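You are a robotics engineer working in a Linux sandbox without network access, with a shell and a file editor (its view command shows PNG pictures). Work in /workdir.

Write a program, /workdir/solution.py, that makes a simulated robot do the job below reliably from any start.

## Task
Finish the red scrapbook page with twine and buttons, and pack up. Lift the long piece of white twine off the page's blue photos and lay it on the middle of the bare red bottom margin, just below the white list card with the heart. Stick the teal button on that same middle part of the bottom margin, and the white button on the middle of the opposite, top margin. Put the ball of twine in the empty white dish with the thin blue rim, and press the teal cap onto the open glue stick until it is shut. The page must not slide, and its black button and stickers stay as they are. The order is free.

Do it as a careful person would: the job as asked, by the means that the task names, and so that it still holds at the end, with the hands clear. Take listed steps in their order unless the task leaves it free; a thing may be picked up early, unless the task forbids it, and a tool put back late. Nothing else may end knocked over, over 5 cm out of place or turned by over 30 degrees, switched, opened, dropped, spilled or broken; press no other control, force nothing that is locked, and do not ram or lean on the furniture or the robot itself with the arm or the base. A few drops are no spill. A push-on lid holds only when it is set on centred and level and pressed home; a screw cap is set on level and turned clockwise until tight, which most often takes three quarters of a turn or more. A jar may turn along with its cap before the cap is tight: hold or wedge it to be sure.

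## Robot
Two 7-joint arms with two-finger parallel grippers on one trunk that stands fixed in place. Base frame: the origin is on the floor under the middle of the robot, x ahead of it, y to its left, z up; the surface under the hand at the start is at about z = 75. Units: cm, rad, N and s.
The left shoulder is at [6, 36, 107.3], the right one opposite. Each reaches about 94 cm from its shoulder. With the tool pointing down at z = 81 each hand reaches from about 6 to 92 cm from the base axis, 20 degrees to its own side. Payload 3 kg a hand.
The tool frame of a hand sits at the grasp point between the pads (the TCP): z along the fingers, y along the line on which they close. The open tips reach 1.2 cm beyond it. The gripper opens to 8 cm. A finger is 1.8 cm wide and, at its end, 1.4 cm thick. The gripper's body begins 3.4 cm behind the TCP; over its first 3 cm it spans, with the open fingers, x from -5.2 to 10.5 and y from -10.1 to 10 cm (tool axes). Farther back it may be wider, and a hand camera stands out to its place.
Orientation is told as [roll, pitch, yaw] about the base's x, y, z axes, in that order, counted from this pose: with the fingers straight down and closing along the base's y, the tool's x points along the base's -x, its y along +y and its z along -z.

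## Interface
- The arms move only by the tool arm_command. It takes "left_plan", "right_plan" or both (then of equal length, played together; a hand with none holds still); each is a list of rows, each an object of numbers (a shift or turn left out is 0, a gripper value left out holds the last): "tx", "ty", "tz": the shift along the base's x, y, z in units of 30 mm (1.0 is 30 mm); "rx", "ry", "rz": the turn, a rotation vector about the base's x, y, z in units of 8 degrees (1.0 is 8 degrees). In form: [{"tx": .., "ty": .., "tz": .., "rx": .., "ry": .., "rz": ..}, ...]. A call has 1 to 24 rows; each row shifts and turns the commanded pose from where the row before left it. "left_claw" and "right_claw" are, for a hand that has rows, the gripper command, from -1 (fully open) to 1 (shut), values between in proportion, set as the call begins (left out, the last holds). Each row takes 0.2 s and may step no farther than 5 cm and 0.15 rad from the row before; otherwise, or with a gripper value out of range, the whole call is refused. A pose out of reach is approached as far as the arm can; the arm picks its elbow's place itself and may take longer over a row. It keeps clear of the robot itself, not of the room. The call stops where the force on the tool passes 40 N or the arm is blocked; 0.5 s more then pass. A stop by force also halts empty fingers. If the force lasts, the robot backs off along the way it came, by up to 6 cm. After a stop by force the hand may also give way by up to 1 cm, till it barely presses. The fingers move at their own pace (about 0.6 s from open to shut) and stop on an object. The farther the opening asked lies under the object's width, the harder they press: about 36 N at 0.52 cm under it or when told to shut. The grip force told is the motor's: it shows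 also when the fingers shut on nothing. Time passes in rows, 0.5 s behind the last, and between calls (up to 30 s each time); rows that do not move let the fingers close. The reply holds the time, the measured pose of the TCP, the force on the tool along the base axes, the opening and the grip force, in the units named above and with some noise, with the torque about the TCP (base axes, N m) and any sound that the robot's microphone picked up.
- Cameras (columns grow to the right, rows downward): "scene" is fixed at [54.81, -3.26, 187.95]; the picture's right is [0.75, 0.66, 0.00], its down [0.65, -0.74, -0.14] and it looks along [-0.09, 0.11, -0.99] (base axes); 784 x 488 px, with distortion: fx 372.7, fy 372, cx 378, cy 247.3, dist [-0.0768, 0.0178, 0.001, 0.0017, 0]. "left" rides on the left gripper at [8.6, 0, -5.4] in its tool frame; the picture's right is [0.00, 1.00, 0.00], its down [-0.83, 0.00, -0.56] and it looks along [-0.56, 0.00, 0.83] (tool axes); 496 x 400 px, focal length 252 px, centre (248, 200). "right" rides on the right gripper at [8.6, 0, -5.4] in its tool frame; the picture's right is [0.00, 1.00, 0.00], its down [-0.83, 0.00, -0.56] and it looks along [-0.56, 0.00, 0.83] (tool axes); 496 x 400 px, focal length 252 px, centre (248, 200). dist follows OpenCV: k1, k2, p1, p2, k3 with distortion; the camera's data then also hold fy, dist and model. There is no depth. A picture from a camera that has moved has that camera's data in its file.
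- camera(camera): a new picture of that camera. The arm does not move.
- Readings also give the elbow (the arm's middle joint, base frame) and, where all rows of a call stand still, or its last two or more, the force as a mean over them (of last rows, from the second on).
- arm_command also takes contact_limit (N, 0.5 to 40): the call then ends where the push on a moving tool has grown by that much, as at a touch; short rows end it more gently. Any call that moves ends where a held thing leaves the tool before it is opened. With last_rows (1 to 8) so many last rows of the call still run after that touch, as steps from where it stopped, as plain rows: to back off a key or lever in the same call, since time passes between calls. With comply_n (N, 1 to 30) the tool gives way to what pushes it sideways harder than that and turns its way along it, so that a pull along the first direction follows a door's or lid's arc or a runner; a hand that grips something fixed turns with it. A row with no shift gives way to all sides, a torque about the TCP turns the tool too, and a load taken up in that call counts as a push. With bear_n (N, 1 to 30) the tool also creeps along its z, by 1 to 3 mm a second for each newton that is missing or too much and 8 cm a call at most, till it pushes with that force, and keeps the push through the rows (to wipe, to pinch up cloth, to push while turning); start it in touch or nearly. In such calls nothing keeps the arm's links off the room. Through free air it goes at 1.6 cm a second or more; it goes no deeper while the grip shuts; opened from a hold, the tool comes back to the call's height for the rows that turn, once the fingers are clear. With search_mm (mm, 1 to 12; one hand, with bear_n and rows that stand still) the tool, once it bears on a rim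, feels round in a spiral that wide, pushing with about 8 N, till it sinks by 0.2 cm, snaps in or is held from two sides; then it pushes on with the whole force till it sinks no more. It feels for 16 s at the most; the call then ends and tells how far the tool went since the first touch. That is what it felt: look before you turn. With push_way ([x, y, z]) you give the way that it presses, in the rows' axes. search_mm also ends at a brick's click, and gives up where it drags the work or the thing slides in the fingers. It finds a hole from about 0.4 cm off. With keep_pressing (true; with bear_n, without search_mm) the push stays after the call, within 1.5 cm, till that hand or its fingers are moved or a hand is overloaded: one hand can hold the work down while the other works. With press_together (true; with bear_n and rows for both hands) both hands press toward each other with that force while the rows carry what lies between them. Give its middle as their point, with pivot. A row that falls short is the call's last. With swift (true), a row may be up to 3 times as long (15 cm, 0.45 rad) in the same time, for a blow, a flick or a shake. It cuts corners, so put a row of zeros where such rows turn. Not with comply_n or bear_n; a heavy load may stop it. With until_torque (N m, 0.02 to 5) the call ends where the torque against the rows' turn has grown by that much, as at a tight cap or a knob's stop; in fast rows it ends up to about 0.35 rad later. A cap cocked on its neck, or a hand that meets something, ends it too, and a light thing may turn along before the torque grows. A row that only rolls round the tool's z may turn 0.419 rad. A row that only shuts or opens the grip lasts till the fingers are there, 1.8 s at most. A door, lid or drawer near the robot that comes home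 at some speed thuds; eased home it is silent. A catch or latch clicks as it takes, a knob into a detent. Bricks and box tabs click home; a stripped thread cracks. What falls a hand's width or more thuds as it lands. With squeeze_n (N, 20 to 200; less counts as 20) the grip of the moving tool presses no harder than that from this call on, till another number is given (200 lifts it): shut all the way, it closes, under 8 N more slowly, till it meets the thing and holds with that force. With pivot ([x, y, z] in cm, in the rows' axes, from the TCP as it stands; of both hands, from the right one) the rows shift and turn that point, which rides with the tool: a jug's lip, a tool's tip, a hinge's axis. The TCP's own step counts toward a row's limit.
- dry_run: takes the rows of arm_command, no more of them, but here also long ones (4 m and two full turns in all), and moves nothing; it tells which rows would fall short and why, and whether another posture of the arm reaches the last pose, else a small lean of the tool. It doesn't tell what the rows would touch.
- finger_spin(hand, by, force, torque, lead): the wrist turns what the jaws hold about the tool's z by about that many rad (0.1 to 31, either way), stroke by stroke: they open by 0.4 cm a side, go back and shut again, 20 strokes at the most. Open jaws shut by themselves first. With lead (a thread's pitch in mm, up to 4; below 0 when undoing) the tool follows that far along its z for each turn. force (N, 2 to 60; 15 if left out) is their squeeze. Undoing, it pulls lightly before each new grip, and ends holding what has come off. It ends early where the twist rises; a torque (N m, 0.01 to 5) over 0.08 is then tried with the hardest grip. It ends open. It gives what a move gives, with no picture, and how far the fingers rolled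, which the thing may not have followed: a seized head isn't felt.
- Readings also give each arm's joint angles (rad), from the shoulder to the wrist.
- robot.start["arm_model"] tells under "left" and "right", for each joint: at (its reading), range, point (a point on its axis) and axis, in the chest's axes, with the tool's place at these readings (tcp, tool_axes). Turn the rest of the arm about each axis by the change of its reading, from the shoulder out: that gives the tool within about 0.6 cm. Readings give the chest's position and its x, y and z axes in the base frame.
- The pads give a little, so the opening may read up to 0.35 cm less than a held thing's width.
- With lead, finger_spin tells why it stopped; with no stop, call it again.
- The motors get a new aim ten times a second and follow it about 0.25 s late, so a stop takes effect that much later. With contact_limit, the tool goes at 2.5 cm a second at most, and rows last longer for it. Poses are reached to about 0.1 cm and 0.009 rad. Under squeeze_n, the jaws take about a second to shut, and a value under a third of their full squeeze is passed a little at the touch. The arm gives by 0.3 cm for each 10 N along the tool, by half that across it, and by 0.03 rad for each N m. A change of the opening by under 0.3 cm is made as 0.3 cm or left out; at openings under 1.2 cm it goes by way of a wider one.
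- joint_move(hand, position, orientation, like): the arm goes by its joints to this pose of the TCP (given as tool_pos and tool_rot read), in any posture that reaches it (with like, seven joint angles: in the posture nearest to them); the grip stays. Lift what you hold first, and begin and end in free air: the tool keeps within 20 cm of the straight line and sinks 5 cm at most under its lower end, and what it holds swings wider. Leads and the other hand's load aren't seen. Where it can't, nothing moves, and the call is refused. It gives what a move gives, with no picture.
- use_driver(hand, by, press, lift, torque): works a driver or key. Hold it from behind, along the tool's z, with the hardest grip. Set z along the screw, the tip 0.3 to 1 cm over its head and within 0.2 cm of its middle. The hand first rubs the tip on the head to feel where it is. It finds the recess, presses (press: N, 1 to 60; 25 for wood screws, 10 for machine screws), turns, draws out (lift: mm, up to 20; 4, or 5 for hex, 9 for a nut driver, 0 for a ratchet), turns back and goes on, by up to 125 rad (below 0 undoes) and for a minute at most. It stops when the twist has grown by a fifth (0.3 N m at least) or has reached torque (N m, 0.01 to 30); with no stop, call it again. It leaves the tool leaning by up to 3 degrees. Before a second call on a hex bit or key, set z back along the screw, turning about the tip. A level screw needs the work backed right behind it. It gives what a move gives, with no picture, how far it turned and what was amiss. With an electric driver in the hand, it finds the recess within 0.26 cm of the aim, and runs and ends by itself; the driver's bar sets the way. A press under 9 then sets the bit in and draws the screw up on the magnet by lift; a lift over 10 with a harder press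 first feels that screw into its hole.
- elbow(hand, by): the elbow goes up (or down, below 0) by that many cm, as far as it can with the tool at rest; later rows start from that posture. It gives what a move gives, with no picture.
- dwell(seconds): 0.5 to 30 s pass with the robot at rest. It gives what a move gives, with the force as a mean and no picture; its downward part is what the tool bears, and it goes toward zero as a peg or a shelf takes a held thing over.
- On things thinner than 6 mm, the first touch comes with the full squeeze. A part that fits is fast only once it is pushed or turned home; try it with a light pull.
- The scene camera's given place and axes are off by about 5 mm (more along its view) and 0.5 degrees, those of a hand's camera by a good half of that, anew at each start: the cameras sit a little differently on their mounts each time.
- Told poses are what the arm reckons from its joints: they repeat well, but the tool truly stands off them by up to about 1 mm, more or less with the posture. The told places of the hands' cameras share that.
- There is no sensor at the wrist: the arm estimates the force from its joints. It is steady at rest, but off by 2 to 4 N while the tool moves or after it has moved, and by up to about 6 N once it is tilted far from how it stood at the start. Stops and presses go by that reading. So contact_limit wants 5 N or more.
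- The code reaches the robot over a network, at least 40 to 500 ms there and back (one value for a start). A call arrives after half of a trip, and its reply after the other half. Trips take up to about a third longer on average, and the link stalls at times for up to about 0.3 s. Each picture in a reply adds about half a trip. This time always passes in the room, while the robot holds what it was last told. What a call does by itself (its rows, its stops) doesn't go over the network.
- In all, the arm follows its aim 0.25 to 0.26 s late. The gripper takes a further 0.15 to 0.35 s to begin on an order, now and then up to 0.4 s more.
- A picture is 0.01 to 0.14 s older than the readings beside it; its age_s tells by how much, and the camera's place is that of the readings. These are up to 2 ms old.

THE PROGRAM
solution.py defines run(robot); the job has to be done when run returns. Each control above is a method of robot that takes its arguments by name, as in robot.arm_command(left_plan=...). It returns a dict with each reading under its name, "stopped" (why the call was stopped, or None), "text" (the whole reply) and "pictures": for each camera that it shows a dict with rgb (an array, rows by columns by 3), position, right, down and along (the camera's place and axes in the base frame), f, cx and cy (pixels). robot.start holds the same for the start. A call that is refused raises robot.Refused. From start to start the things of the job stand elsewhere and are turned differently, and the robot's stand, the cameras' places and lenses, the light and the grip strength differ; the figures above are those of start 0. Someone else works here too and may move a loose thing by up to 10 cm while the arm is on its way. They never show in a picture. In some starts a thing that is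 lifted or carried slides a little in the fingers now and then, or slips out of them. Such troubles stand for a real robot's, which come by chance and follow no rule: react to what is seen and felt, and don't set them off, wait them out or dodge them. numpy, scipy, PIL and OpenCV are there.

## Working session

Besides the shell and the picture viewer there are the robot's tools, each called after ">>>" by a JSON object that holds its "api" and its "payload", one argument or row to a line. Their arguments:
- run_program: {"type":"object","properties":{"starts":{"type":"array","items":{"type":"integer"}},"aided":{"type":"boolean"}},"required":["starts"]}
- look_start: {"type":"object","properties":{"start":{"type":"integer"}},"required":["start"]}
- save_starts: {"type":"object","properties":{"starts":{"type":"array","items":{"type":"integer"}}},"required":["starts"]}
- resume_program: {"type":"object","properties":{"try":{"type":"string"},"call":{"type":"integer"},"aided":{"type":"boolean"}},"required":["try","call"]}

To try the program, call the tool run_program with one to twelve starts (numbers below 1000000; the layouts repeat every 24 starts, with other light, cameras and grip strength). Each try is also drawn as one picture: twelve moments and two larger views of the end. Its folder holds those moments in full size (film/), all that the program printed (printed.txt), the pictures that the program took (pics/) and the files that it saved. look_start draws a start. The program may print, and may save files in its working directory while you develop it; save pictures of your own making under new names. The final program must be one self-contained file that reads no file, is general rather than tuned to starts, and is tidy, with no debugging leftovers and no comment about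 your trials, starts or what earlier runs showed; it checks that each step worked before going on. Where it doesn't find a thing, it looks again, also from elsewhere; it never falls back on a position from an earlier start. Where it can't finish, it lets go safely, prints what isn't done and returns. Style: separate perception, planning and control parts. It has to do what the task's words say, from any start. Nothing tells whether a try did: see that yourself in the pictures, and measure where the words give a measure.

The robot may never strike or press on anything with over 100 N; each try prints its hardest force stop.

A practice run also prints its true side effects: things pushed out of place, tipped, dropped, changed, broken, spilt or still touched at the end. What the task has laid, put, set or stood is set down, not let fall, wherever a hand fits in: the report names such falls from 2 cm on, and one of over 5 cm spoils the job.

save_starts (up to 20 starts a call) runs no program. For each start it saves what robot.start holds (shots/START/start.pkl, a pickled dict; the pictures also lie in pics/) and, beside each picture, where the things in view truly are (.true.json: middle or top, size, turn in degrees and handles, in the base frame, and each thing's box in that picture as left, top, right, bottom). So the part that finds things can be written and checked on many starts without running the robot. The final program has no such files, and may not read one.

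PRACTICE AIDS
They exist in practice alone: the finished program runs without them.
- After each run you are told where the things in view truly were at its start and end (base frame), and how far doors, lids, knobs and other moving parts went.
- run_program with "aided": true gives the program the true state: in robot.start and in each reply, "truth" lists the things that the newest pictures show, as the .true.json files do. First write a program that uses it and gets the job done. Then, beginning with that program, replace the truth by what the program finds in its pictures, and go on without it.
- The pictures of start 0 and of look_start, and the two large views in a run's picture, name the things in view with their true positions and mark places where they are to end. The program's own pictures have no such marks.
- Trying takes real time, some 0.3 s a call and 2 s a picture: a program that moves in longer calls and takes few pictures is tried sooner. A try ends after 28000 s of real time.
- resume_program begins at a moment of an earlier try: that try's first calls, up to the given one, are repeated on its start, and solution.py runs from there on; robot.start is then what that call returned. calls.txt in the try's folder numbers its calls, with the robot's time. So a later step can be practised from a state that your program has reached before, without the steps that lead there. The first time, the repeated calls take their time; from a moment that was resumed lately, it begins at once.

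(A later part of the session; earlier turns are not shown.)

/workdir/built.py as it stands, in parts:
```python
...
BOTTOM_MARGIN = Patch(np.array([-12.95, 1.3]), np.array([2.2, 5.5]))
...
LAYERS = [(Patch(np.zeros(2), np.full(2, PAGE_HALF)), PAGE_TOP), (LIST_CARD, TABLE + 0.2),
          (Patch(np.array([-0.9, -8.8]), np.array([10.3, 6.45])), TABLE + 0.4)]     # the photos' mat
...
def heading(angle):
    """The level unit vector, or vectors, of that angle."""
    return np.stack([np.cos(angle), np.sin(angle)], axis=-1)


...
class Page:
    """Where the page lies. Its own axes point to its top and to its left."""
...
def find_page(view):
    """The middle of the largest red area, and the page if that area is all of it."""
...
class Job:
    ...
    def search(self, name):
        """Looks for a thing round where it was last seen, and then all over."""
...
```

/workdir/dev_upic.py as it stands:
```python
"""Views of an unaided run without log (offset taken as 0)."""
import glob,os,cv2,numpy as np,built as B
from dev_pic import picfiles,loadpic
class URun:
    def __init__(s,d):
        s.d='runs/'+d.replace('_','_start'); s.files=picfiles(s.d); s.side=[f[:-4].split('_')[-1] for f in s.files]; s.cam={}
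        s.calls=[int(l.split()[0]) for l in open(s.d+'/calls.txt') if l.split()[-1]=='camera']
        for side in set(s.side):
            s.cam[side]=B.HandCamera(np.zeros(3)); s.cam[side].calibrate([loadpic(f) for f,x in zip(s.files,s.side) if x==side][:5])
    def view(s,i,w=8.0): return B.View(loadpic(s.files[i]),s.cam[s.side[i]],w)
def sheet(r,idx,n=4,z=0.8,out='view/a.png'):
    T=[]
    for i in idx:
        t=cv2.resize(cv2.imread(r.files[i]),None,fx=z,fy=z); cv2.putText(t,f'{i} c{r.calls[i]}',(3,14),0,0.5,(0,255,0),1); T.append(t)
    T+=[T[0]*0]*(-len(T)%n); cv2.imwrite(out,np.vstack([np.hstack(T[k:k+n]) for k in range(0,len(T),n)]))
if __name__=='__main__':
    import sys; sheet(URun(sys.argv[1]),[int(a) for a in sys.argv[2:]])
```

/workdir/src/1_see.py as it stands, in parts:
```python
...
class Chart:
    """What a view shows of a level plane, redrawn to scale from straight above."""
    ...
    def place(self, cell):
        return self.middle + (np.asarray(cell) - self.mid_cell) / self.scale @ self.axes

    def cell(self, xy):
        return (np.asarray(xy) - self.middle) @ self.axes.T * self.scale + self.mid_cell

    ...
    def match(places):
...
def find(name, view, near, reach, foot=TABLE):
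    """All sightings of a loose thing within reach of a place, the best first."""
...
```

View /workdir/runs/027_start146/film.png

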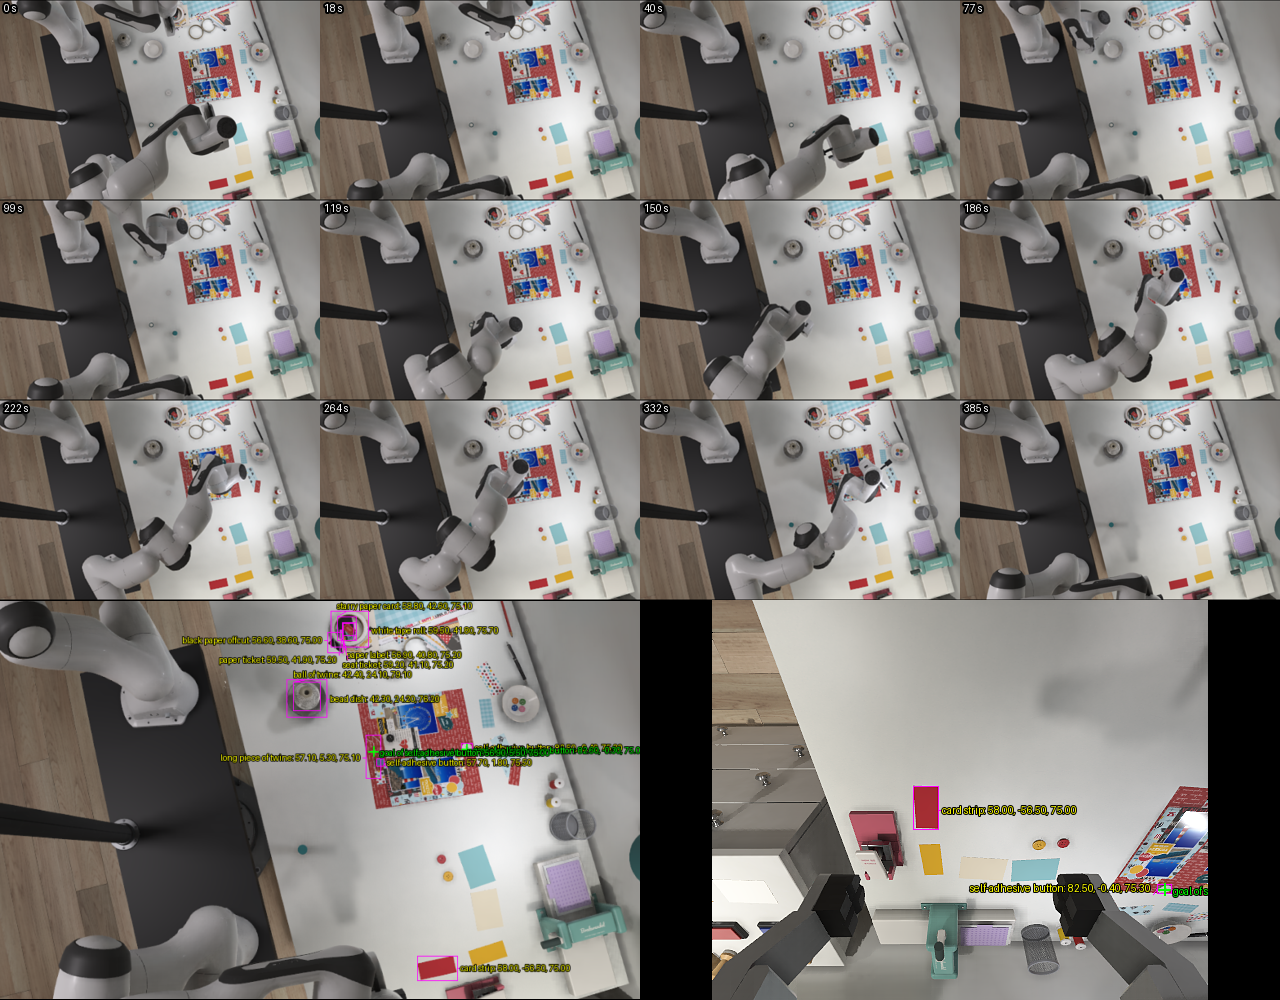

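```bash
cd /workdir && python - <<'E'
from dev_upic import *
r=URun('026_134'.replace('026_134','027_146'))
for i,(f,c) in enumerate(zip(r.files,r.calls)): print(i,f.split('/')[-1],c,end='; ')
E
sed -n 85,125p runs/027_start146/calls.txt | tr '\n' ';'; python dev_upic.py 027_146 22 23 24 25 26 27 28 29 30 31 32 33
```

```text
0 006_left.png 5; 1 009_left.png 7; 2 011_left.png 9; 3 014_left.png 11; 4 016_left.png 13; 5 021_right.png 17; 6 024_right.png 19; 7 027_right.png 21; 8 029_right.png 23; 9 032_right.png 25; 10 036_left.png 28; 11 041_left.png 32; 12 043_left.png 34; 13 050_left.png 39; 14 060_left.png 47; 15 064_right.png 50; 16 069_right.png 54; 17 071_right.png 56; 18 078_right.png 61; 19 080_right.png 63; 20 099_right.png 78; 21 101_right.png 80; 22 105_right.png 83; 23 108_right.png 86; 24 125_right.png 100; 25 128_right.png 102; 26 132_right.png 106; 27 134_right.png 108; 28 151_right.png 122; 29 160_right.png 130; 30 164_right.png 134; 31 166_right.png 136; 32 182_right.png 150; 33 191_right.png 158; 34 194_right.png 161; 35 199_right.png 165; 36 202_right.png 168; 37 204_right.png 170; 38 208_left.png 173; 39 211_right.png 176; 85 180.5 s arm_command;86 180.6 s camera;87 186.0 s arm_command;88 187.4 s arm_command;89 189.5 s arm_command;90 193.1 s arm_command;91 194.4 s arm_command;92 197.5 s arm_command;93 202.5 s arm_command;94 208.0 s arm_command;95 210.7 s arm_command;96 211.9 s arm_command;97 214.0 s arm_command;98 217.0 s arm_command;99 218.5 s arm_command;100 218.6 s camera;101 222.3 s arm_command;102 222.5 s camera;103 229.3 s arm_command;104 229.4 s dry_run;105 230.7 s arm_command;106 230.9 s camera;107 232.2 s arm_command;108 232.4 s camera;109 235.8 s arm_command;110 240.1 s arm_command;111 241.3 s arm_command;112 243.0 s arm_command;113 245.7 s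 arm_command;114 250.4 s arm_command;115 253.0 s arm_command;116 258.5 s arm_command;117 260.5 s arm_command;118 261.8 s arm_command;119 264.4 s arm_command;120 265.7 s arm_command;121 267.0 s arm_command;122 267.1 s camera;123 268.5 s arm_command;124 271.3 s arm_command;125 274.6 s arm_command;
```

View /workdir/view/a.png

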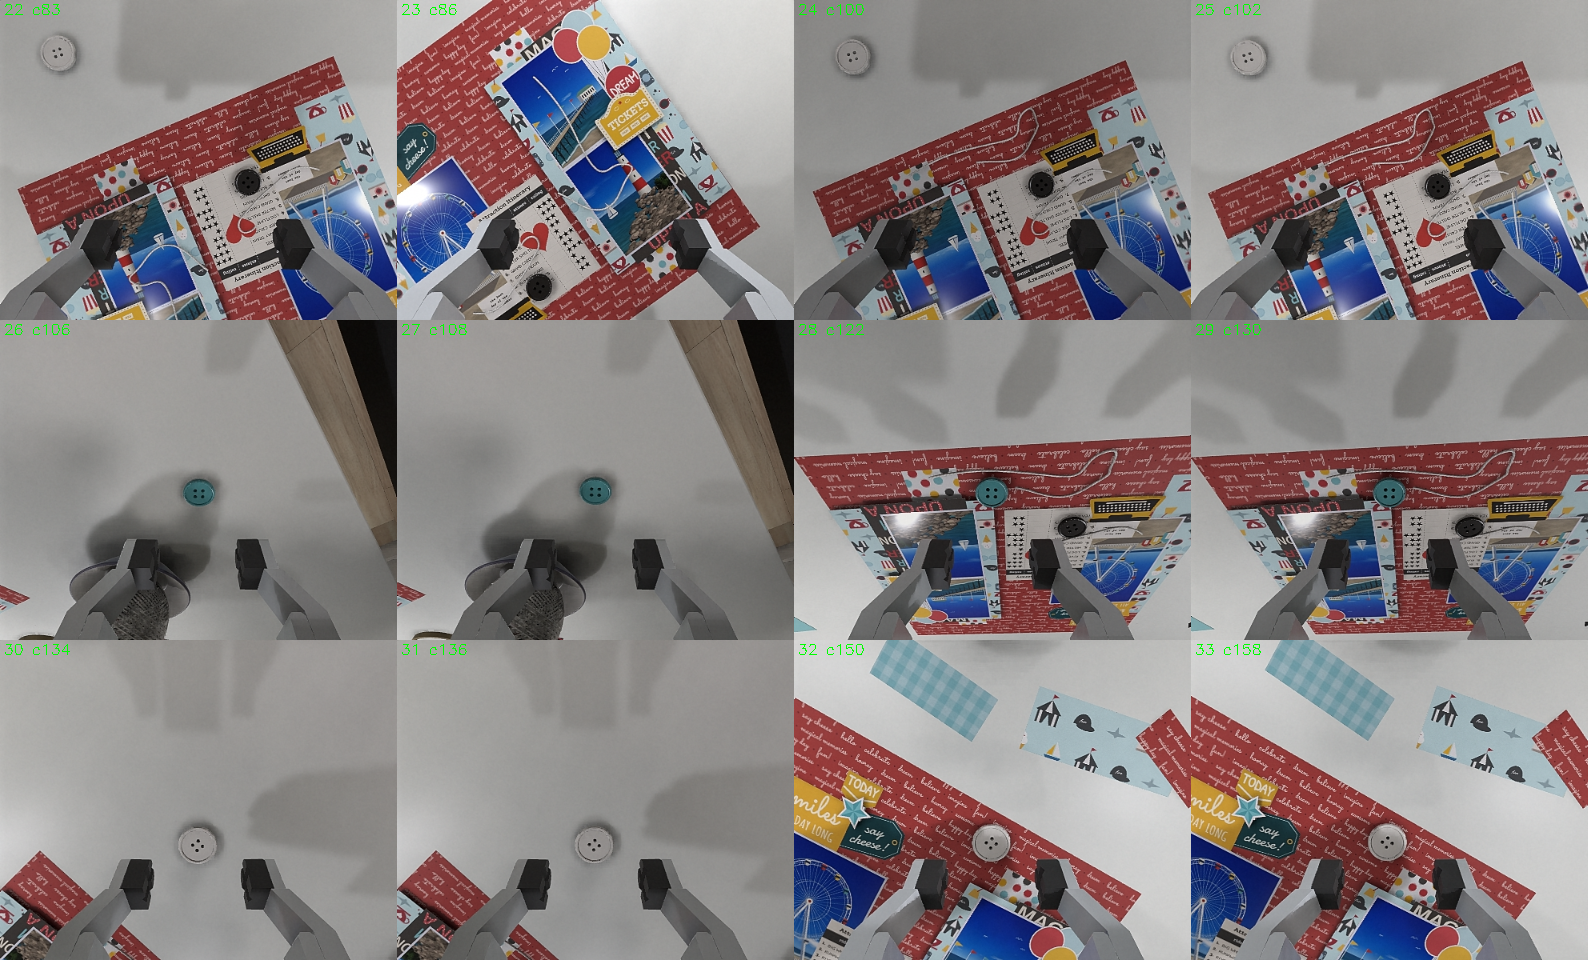

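```bash
cd /workdir && python - <<'E'
from dev_upic import *
r=URun('027_146')
T=[]
for i,(x,y) in ((28,(247,215)),(29,(247,215)),(35,(247,215))):
    im=cv2.imread(r.files[i]); T.append(cv2.resize(im[y-50:y+50,x-60:x+60],None,fx=4.4,fy=4.4,interpolation=cv2.INTER_CUBIC))
top=np.hstack(T)
page=B.Page([69.6+0.1,3.0+0.1],np.radians(-5))
v=r.view(22); mid,pg=B.find_page(r.view(21)); print(pg.middle,pg.angle)
C=[]
for i in (22,37):
    v=r.view(i); ch=B.Chart(v,pg.place(B.BOTTOM_MARGIN.middle),(6,13),75.2,30,pg.axes)
    im=np.clip(ch.colour[...,::-1]*170,0,255).astype(np.uint8).copy()
    for patch,col in ((B.BOTTOM_MARGIN,(0,255,0)),(B.LAYERS[2][0],(255,0,255)),(B.LIST_CARD,(255,255,0))):
        c=[ch.cell(pg.place(patch.middle+patch.half*s))[::-1] for s in ((1,1),(1,-1),(-1,-1),(-1,1))]
        cv2.polylines(im,[np.int32(c)],True,col,1)
    C.append(im)
bot=np.hstack(C)
W=max(top.shape[1],bot.shape[1])
pad=lambda a:np.pad(a,((0,0),(0,W-a.shape[1]),(0,0)))
cv2.imwrite('view/a.png',np.vstack([pad(top),pad(bot)]))
E
```

```text
[69.90452167  2.86530889] -0.09222327117862683
```

View /workdir/view/a.png

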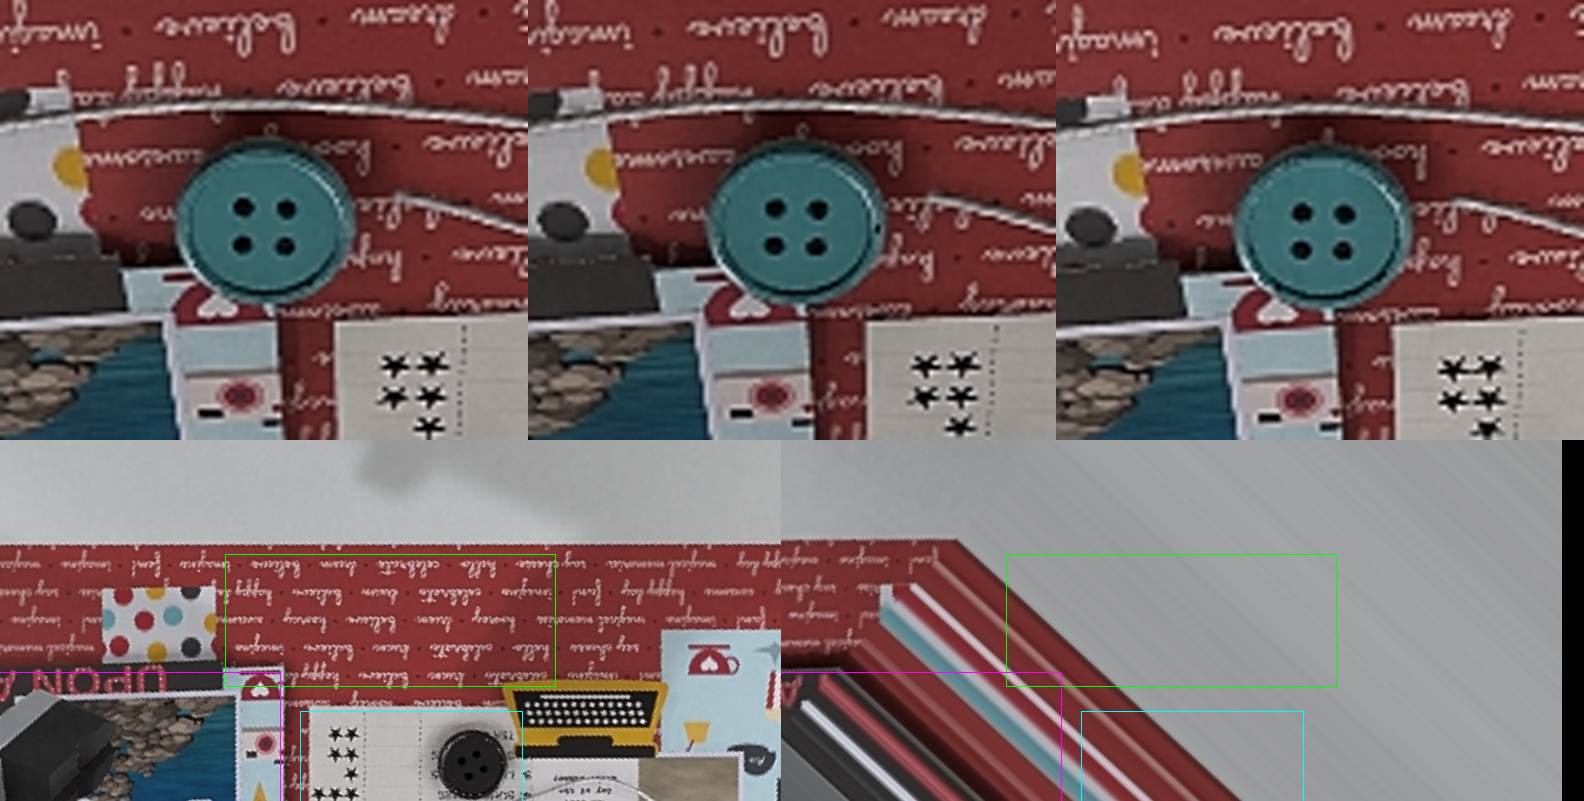

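```bash
cd /workdir; python - <<'E'
from dev_upic import *
r=URun('027_147')
for i,(f,c) in enumerate(zip(r.files,r.calls)): print(i,f.split('/')[-1],c,end='; ')
sheet(r,list(range(15,27)))
E
sed -n 50,85p runs/027_start147/calls.txt | tr '\n' ';'
```

```text
0 006_left.png 5; 1 009_left.png 7; 2 011_left.png 9; 3 014_left.png 11; 4 016_left.png 13; 5 021_right.png 17; 6 024_right.png 19; 7 027_right.png 21; 8 029_right.png 23; 9 032_right.png 25; 10 036_left.png 28; 11 041_left.png 32; 12 043_left.png 34; 13 050_left.png 39; 14 060_left.png 47; 15 063_left.png 49; 16 069_right.png 54; 17 071_right.png 56; 18 083_right.png 65; 19 087_right.png 69; 20 090_right.png 71; 21 096_right.png 76; 22 098_right.png 78; 23 109_right.png 87; 24 112_right.png 89; 25 115_right.png 92; 26 119_right.png 95; 27 136_right.png 109; 28 138_right.png 111; 29 143_right.png 115; 30 145_right.png 117; 31 161_right.png 131; 32 170_right.png 139; 33 179_right.png 147; 34 181_right.png 149; 35 197_right.png 163; 36 206_right.png 171; 37 209_right.png 174; 38 213_right.png 178; 39 217_right.png 181; 40 219_right.png 183; 41 222_left.png 186; 42 226_right.png 189; 50 112.0 s arm_command;51 115.5 s arm_command;52 115.6 s dry_run;53 116.9 s arm_command;54 117.1 s camera;55 118.5 s arm_command;56 118.6 s camera;57 122.4 s arm_command;58 124.5 s arm_command;59 126.6 s arm_command;60 127.7 s arm_command;61 130.9 s arm_command;62 134.2 s arm_command;63 138.5 s arm_command;64 140.3 s arm_command;65 140.4 s camera;66 143.3 s arm_command;67 143.4 s dry_run;68 144.7 s arm_command;69 144.9 s camera;70 146.2 s arm_command;71 146.4 s camera;72 150.2 s arm_command;73 152.2 s arm_command;74 156.1 s arm_command;75 158.2 s arm_command;76 158.3 s camera;77 159.7 s arm_command;78 159.9 s camera;79 165.5 s arm_command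;80 169.8 s arm_command;81 172.1 s arm_command;82 173.4 s arm_command;83 175.1 s arm_command;84 177.8 s arm_command;85 180.2 s arm_command;
```

View /workdir/view/a.png

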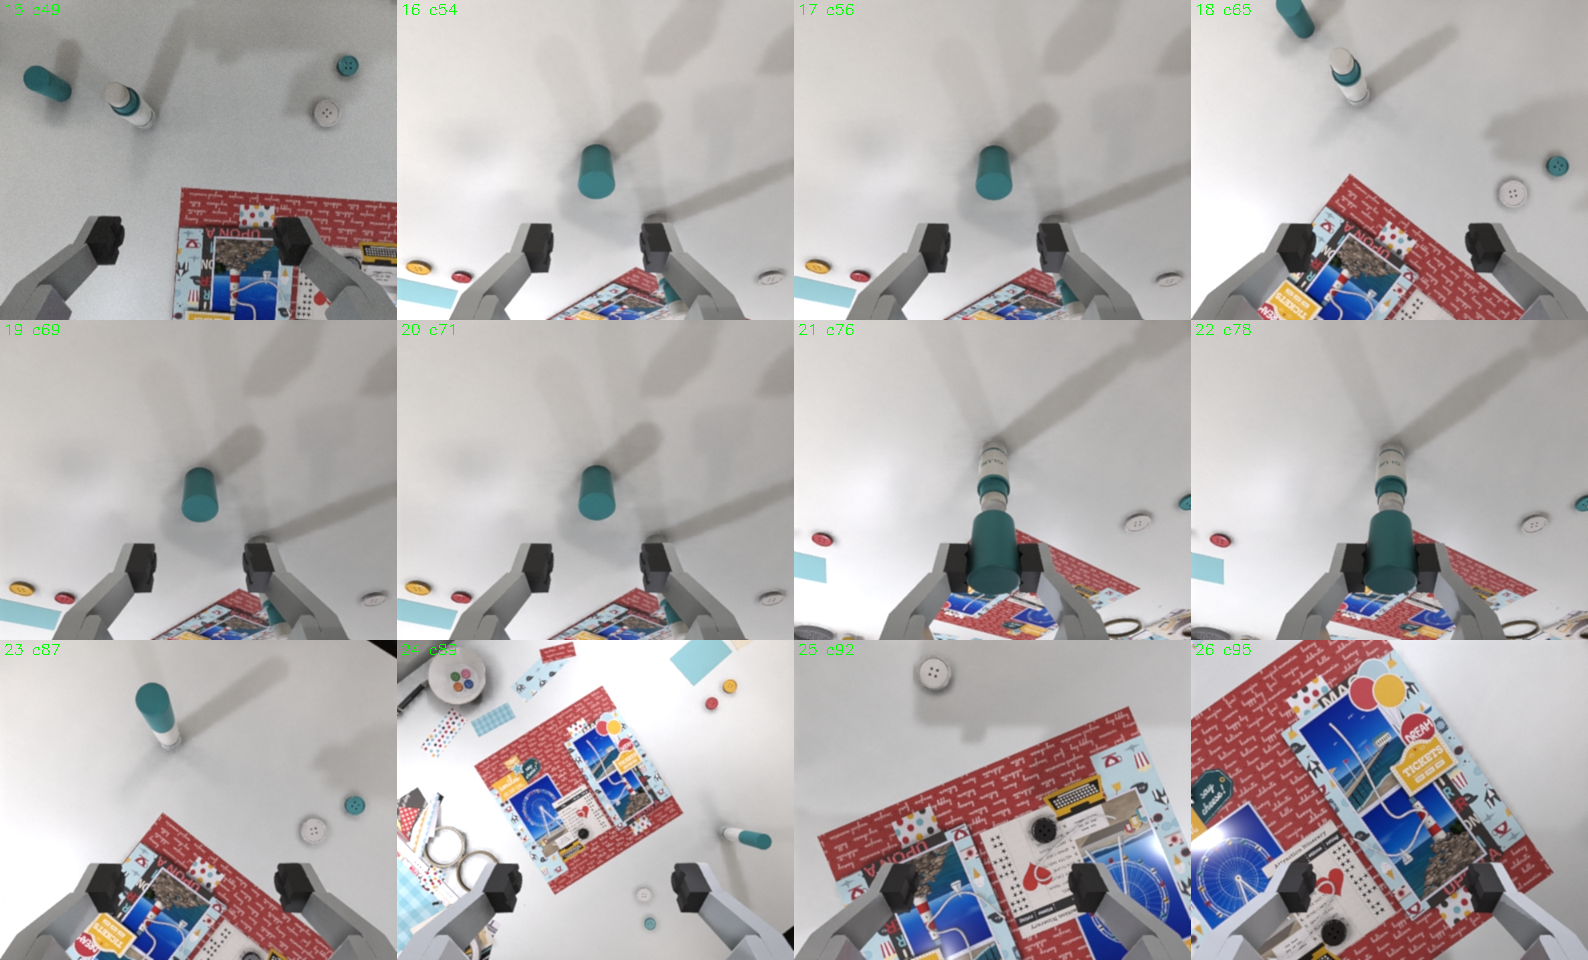

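```bash
cd /workdir && cat > dev_teal.py <<'E'
"""Crops of the teal button in the last picture that shows it close by."""
import sys
from dev_upic import *
T=[]
for name in sys.argv[1:]:
    r=URun(name)
    for i in range(len(r.files)-1,10,-1):
        v=r.view(i,4.0)
        if v.tcp[2]>84: continue
        s=B.find('teal button',v,v.tcp[:2],3.0,B.PAGE_TOP)
        if s: break
    else: print(name,'none'); continue
    ch=B.Chart(v,s[0].xy,(3.3,4.2),75.3,31,B.heading(np.radians([-5,85])))
    im=np.clip(ch.colour[...,::-1]*190,0,255).astype(np.uint8).copy(); cv2.putText(im,name,(3,14),0,0.5,(0,255,0),1); T.append(im)
n=6; T+=[T[0]*0]*(-len(T)%n); cv2.imwrite('view/a.png',np.vstack([np.hstack(T[k:k+n]) for k in range(0,len(T),n)]))
E
python dev_teal.py $(for s in $(seq 128 139); do echo 026_$s; done) $(for s in $(seq 140 151); do echo 027_$s; done)
```

```text
(no output)
```

View /workdir/view/a.png

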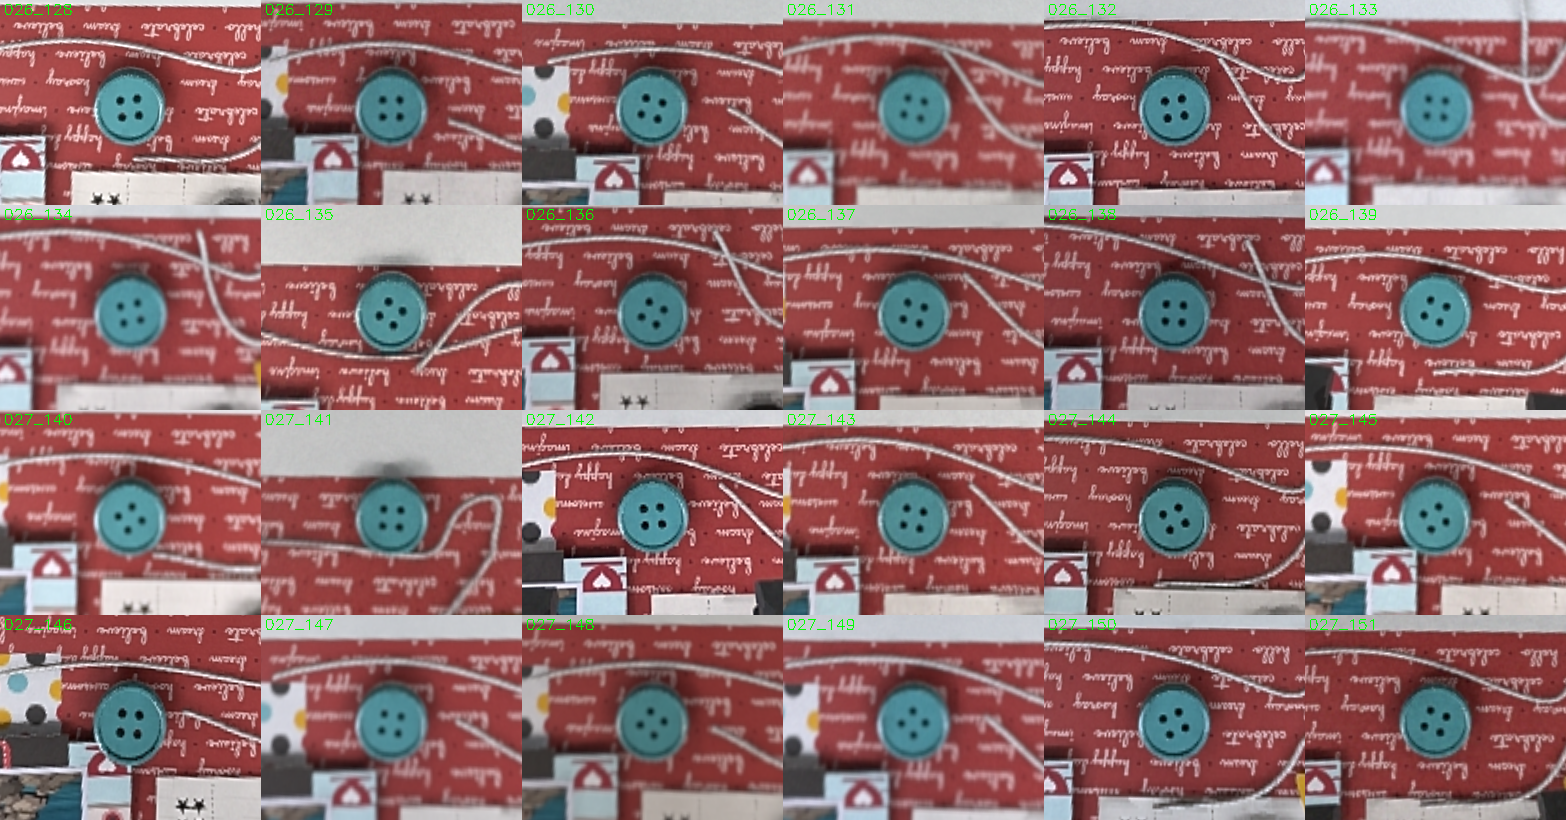

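```bash
cd /workdir && cat dev_log.py dev_stub.py | head -60; python dev_log.py 025_120 120 150 | cut -c1-220 | head -50
```

```text
import sys,re
d=sys.argv[1]; a=int(sys.argv[2]) if len(sys.argv)>2 else 0; b=int(sys.argv[3]) if len(sys.argv)>3 else 9999; pat=sys.argv[4] if len(sys.argv)>4 else ''
if not d.startswith('runs'): d='runs/'+d.replace('_','_start')
last={}; n=0
for l in open(d+'/log.txt'):
    l=l.rstrip(); m=re.match(r'(\d+) (\S*) (.*)',l)
    if m:
        n=int(m[1]); rest=m[3]; st=m[2].split('/')
        if rest.startswith('cam'):
            tr=dict(re.findall(r'(\w+):(\[[^\]]*\])',rest)); ch={k:v for k,v in tr.items() if last.get(k)!=v}; last.update(tr)
            rest=rest[:5]+' '+' '.join(k+v for k,v in ch.items())
        rest=rest.replace('arm ','').replace("'squeeze_n': ",'sq').replace("'contact_limit': ",'cl').replace("'left_claw': ",'').replace("'right_claw': ",'')
        rest=re.sub(r'STOP stopped in row (\d+) \(\w+ hand\): the force on the tool changed by as much as was asked.*?( HEARD|$)',r'TOUCH\1\2',rest)
        rest=re.sub(r'\s+',' ',rest).replace('[ ','[').replace(' ]',']'); rest=re.sub(r' g[\d.]+','',rest); rest=rest if 'Q' in pat else re.sub(r' q\[.*?\]','',rest)
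        l=f"{n} {'/'.join(st[-2:])} {rest}"; full=m[2]+l
    else: full=l; l=re.sub(r'\s+',' ',l)
    if a<=n<=b and re.search(pat,full): print(l[:260])
import sys; sys.path.insert(0,'/workdir')
import dev_run
def run(robot): dev_run.run(robot)
120 button_lies_on/look cam r twine[56.9,6.0,75.1]
 find teal button [57.49 2.63] 0.96
121 choose_transfer/travel r14 t255.4 p[47.8 -3.68 81.6] F[0.5 -1.1 -0.4] w4.0
122 choose_transfer/reaches dry r10 every row is in reach
123 approach/grip r1 {sq200, -0.15} t256.4 p[47.8 -3.68 81.61] F[0.5 -1.1 -0.5] w4.59
124 approach/look cam r 
 find white button [47.91 -3.63] 0.84
125 approach/travel r3 t257.7 p[47.81 -3.7 81.51] F[0.6 -0.9 -0.7] w4.59
126 approach/look cam r 
 find white button [47.91 -3.62] 0.94
127 pick_up/descend r12 {cl8.0} t260.8 p[47.85 -3.73 77.53] F[-0.6 -1.2 -0.3] w4.59
128 pick_up/lower_to_touch r23 {cl5.0} t265.1 p[47.87 -3.7 76.52] F[0.4 -1.5 -0.7] w4.59 TOUCH18
129 pick_up/back_off r3 t266.2 p[47.86 -3.71 76.62] F[0.3 -1.3 -0.6] w4.59
130 pick_up/grip r1 {sq25, 1.0} t267.8 p[47.86 -3.7 76.62] F[0.4 -1.3 -0.9] w2.91
131 pick_up/carry r7 t269.8 p[47.87 -3.74 79.58] F[0.7 -0.3 -0.7] w2.91
132 pick_up/carry r23 t275.0 p[82.73 -0.27 79.49] F[-1.5 -1. -0.2] w2.91
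133 set_down/descend r5 {cl8.0} t276.5 p[82.75 -0.31 78.64] F[-1.7 -1.3 0.1] w2.91
134 set_down/lower_to_touch r24 {cl5.0} t281.9 p[82.72 -0.3 76.91] F[-1.1 -0.3 0.3] w2.91
135 set_down/lower_to_touch r20 {cl5.0} t284.3 p[82.76 -0.31 76.67] F[-1.2 -0.2 0.7] w2.91 TOUCH9
136 let_go/grip r1 {sq200, 0.02} t285.4 p[82.76 -0.31 76.66] F[-1. -0.1 0.3] w3.89
137 let_go/back_off r10 t288.0 p[82.76 -0.34 81.62] F[-0.8 0. -0.2] w3.89
138 button_lies_on/travel r3 t289.2 p[82.76 -0.24 81.63] F[-0.1 0. 0.1] w3.89
139 button_lies_on/grip r1 {sq200, -0.15} t290.4 p[82.76 -0.24 81.63] F[-0.2 0. 0.1] w4.59
140 button_lies_on/look cam r white[82.7,-0.4,75.3] teal[57.6,2.6,75.3] page[69.7,3.1,75.2]
 find white button [82.74 -0.34] 0.92
141 stick_button/grip r1 {sq200, 1.0} t291.9 p[82.76 -0.24 81.63] F[0. -0.2 0.] w0.0
142 stick_button/descend r11 {cl8.0} t294.6 p[82.86 -0.25 78.02] F[-1.1 -0.3 0.8] w0.0
143 stick_button/lower_to_touch r24 {cl5.0} t298.9 p[82.88 -0.27 77.1] F[-0.9 -0.1 1.3] w0.0 TOUCH19
144 stick_button/press r8 {'bear_n': 10.0} t301.1 p[82.9 -0.27 77.06] F[-1.8 -0.8 9.2] w0.0
145 stick_button/back_off r8 t303.2 p[82.85 -0.29 80.43] F[0.6 0.5 1.3] w0.0
146 button_lies_on/travel r4 t304.6 p[82.72 -0.27 81.6] F[-0.3 0.9 1.] w0.0
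147 button_lies_on/grip r1 {sq200, -0.15} t306.0 p[82.72 -0.27 81.59] F[-0.3 1. 1.2] w4.59
148 button_lies_on/look cam r 
 find white button [82.74 -0.34] 0.97
149 button_lies_on/travel r3 t307.2 p[82.74 -0.35 81.61] F[-0.5 1. 1.2] w4.59
150 button_lies_on/grip r1 {sq200, -0.15} t308.0 p[82.74 -0.35 81.6] F[-0.3 1. 1.2] w4.59
```

```bash
cd /workdir && python - <<'E'
import re,glob
for d in sorted(glob.glob('runs/025_start*')):
    out=[]; 
    for l in open(d+'/log.txt'):
        m=re.match(r'(\d+) (\S*) (.*)',l)
        if not m or 'stick_button' not in m[2]: continue
        tag='/'.join(m[2].split('/')[-2:])
        if tag in('pick_up/lower_to_touch','set_down/lower_to_touch','stick_button/lower_to_touch','stick_button/press') and ('STOP' in l or 'press' in tag):
            p=re.search(r'p\[([^\]]*)\]',l)[1].split(); F=re.search(r'F\[([^\]]*)\]',l)[1].split()
            out.append(f"{tag[:3] if 'press' not in tag else 'prs'} {float(p[2]):.2f}/{F[2]}")
    print(d[-3:],' '.join(out))
E
```

```text
108 pic 76.19/0. set 76.39/1.3 sti 76.77/0.4 prs 76.76/11.4 pic 76.54/-0.2 set 76.67/0.5 sti 77.11/0.8 prs 77.06/9.1
112 pic 76.24/0.1 set 76.38/0.8 sti 76.86/0.1 prs 76.85/10.3 pic 76.57/0.3 set 76.74/-0.6 sti 77.17/-0.3 prs 77.11/10.4
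114 pic 76.23/-0.4 set 76.43/1.2 sti 76.83/0.6 prs 76.82/9.9 pic 76.51/-1.4 set 76.65/0.9 sti 77.07/1.3 prs 77.02/10.2
115 pic 76.23/1.5 set 76.56/1.9 sti 76.80/1.7 prs 76.80/10. pic 76.47/3.3 set 76.54/0.5 sti 77.01/-0.5 prs 76.95/10.1
120 pic 76.28/0.9 set 76.45/1.6 sti 76.86/0.2 prs 76.84/9.8 pic 76.52/-0.7 set 76.67/0.7 sti 77.10/1.3 prs 77.06/9.2
121 pic 76.21/2.1 set 76.40/2. sti 76.80/2. prs 76.80/10.2 pic 76.55/1.1 set 76.69/2.1 sti 77.12/1.7 prs 77.09/10.2
122 pic 76.24/1.5 set 76.36/2.8 sti 76.81/1. prs 76.80/8.6 pic 76.49/3. set 76.64/2. sti 77.06/1. prs 77.01/9.9
123 pic 76.26/1. set 76.41/-0.2 sti 76.85/-0.2 prs 76.84/9. pic 76.52/1.3 set 76.67/-0.4 sti 77.10/-0.4 prs 77.06/10.5
124 pic 76.23/1.3 pic 76.23/1.4 pic 76.25/-0.2 set 76.42/1.1 sti 76.83/-1.2 prs 76.84/9.1 pic 76.49/0.2 set 76.63/-0.5 sti 77.07/0.7 prs 77.03/8.9
125 pic 76.18/-0.4 set 76.36/2.9 sti 76.76/0.5 prs 76.76/9.9 pic 76.48/2. set 76.56/-3.3 sti 76.99/-0.2 prs 76.93/9.7
126 pic 76.24/0.5 pic 76.29/0.1 set 76.29/3.3 sti 76.74/1.2 prs 76.74/8.6 pic 76.50/-0.4 set 76.62/0. sti 77.07/0.3 prs 77.01/9.8
127 pic 76.41/1.5 set 76.55/1.8 sti 77.02/-0.5 prs 76.99/10.9 pic 76.52/3.2 set 76.65/0.8 sti 77.10/0.2 prs 77.02/10.5
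```

```bash
cd /workdir && cat dev_run.py; cat dev_edit.py
```

```text
import built as B, numpy as np, json, traceback, sys, time, pickle
np.set_printoptions(precision=2,suppress=True,linewidth=200)
KEEP={'ball of twine':'ball','bead dish':'dish','glue stick':'stick','glue stick cap':'cap','long piece of twine':'twine','scrapbook page':'page'}
def short(truth):
    o={}
    for t in truth or []:
        n=KEEP.get(t['name'])
        if t['name']=='self-adhesive button': n={(2.3,0.6):'teal',(3.0,0.6):'white'}.get((t['size'][0],t['size'][2]))
        if n: o[n]=t.get('centre',t.get('top'))
    return o
class Spy:
    def __init__(s,robot):
        s.r=robot; s.start=robot.start; s.Refused=robot.Refused; s.f=open('log.txt','w'); s.n=0; s.side='left'
    def __getattr__(s,name):
        def call(**kw):
            fr=sys._getframe(1); st=[]
            while fr and len(st)<9:
                if fr.f_code.co_filename.endswith('built.py') and not fr.f_code.co_name.startswith(('_','<')) and fr.f_code.co_name not in('run','attempt','move','picture','safely','do_and_check'): st.append(fr.f_code.co_name)
                fr=fr.f_back
            s.n+=1
            try: r=getattr(s.r,name)(**kw)
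            except Exception as e:
                s.f.write(f'{s.n} {name} REFUSED {e}\n'); s.f.flush(); raise
            side=kw.get('camera') or next((k[:-5] for k in kw if k.endswith('_plan')),s.side); s.side=side
            opt={k:(round(v,2) if isinstance(v,float) else v) for k,v in kw.items() if not k.endswith('_plan') and k not in('camera','push_way')}
            line=f"{s.n} {'/'.join(st[::-1])} {name[:3]} {side[0]}{len(kw.get(side+'_plan',[])) or ''} {opt or ''}"
            if name=='camera' and 'clock' not in r: line+=' '+json.dumps(short(r.get('truth'))).replace('"','').replace(' ','')
            elif name=='dry_run': line+=' '+r['text'][:300].replace('\n',' ')
            else:
                line+=f" t{r['clock']:.1f} p{np.array(r[side+'_tool_pos'])} F{np.array(r[side+'_wrist_force']).round(1)} w{r[side+'_grip_width']} g{r[side+'_grasp_force']} q{np.array(r[side+'_joint angles'])[[2,4,5]].round(1)}"
                if r.get('stopped'): line+=' STOP '+str(r['stopped'])
                if r.get('heard'): line+=' HEARD '+str(r['heard'])
                if name=='camera': line+=' '+json.dumps(short(r.get('truth'))).replace('"','').replace(' ','')
            s.f.write(line+'\n'); s.f.flush(); return r
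        return call
def ticket():
    import os
    for n in range(999):
        try: os.mkdir(f'/tmp/tickets/{n}'); return n
        except FileExistsError: pass
        except Exception: return int(np.random.default_rng().integers(999))
def spy_on(spy,name,fmt):
    f=getattr(B,name)
    def g(*a,**k):
        r=f(*a,**k); t=fmt(r,*a,**k)
        if t: spy.f.write('   '+name+' '+t+'\n'); spy.f.flush()
        return r
    setattr(B,name,g)
def run(robot,tweak=None,main=None):
    spy=Spy(robot); charts=[]
    spy_on(spy,'find',lambda r,n,v,near,reach,*a:reach<20 and n+' '+' '.join('%s %.2f'%(s.xy,s.score) for s in r))
    spy_on(spy,'most_agreed',lambda r,S:'%s of %d'%(r,len(S)))
    spy_on(spy,'find_dish',lambda r,v,near,reach,**k:k and ' '.join('%s %.2f'%(s.xy,s.score) for s in r)+'.')
    spy_on(spy,'find_held_cap',lambda r,v,h:str(None if r is None else (r-v.tcp,v.tcp)))
    spy_on(spy,'drift',lambda r,*a:str(r))
    spy_on(spy,'plan_lay',lambda r,rc,p,t,o:str(r and (p.local(r[0].xyz),round(r[0].yaw,2),p.local(r[-1].xyz)-B.BOTTOM_MARGIN.middle,round(r[-1].yaw,2))))
    spy_on(spy,'plan_nudge',lambda r,rc,p,t,*a:(charts.append(('nudge',p.middle,p.angle,t,r and [tuple(x) for x in r])),str(r and (p.local(r[0].xyz)-B.BOTTOM_MARGIN.middle,(r[1].xyz-r[0].xyz)[:2]@p.axes.T,round(r[1].yaw-r[0].yaw,2))))[1])
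    spy_on(spy,'twine_is_tidy',lambda r,p,t:'%s share %.2f mid %s'%(r,(p.outside(B.BOTTOM_MARGIN,t)<0.1).mean(),p.local(t).mean(0)-B.BOTTOM_MARGIN.middle))
    spy_on(spy,'find_upright',lambda r,sh,*a:sh is B.SHUT_STICK_SHAPE and ' '.join('%s %.2f'%(s.xy,s.score) for s in r)+'.')
    spy_on(spy,'find_page',lambda r,v:'%s %s'%(r[0],r[1] and round(np.degrees(r[1].angle),2)))
    def laid(r,c,b):
        charts.append(('chart',c.middle,c.axes,c.mid_cell,np.uint8(np.clip(c.colour*150,0,255)),r,spy.n)); pickle.dump(charts,open('charts.pkl','wb'))
        return 'None' if r is None else '%d %s'%(len(r),r.mean(0))
    spy_on(spy,'find_laid_twine',laid)
    t=time.process_time()
    try:
        if tweak: tweak(ticket(),spy)
        job=B.Job(spy)
        for side,arm in job.arms.items(): spy.f.write('offset %s %.3f %.3f %.3f\n'%(side[0],*arm.camera.offset))
        (main or B.Job.run)(job)
    except Exception as e:
        spy.f.write(traceback.format_exc()); print('CRASH',repr(e))
    spy.f.write('cpu %.0f\n'%(time.process_time()-t)); spy.f.close()
def edit(p,*pairs):
    s=open(p).read()
    for a,b in pairs:
        assert s.count(a)==1,(s.count(a),a)
        s=s.replace(a,b)
    open(p,'w').write(s)
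```

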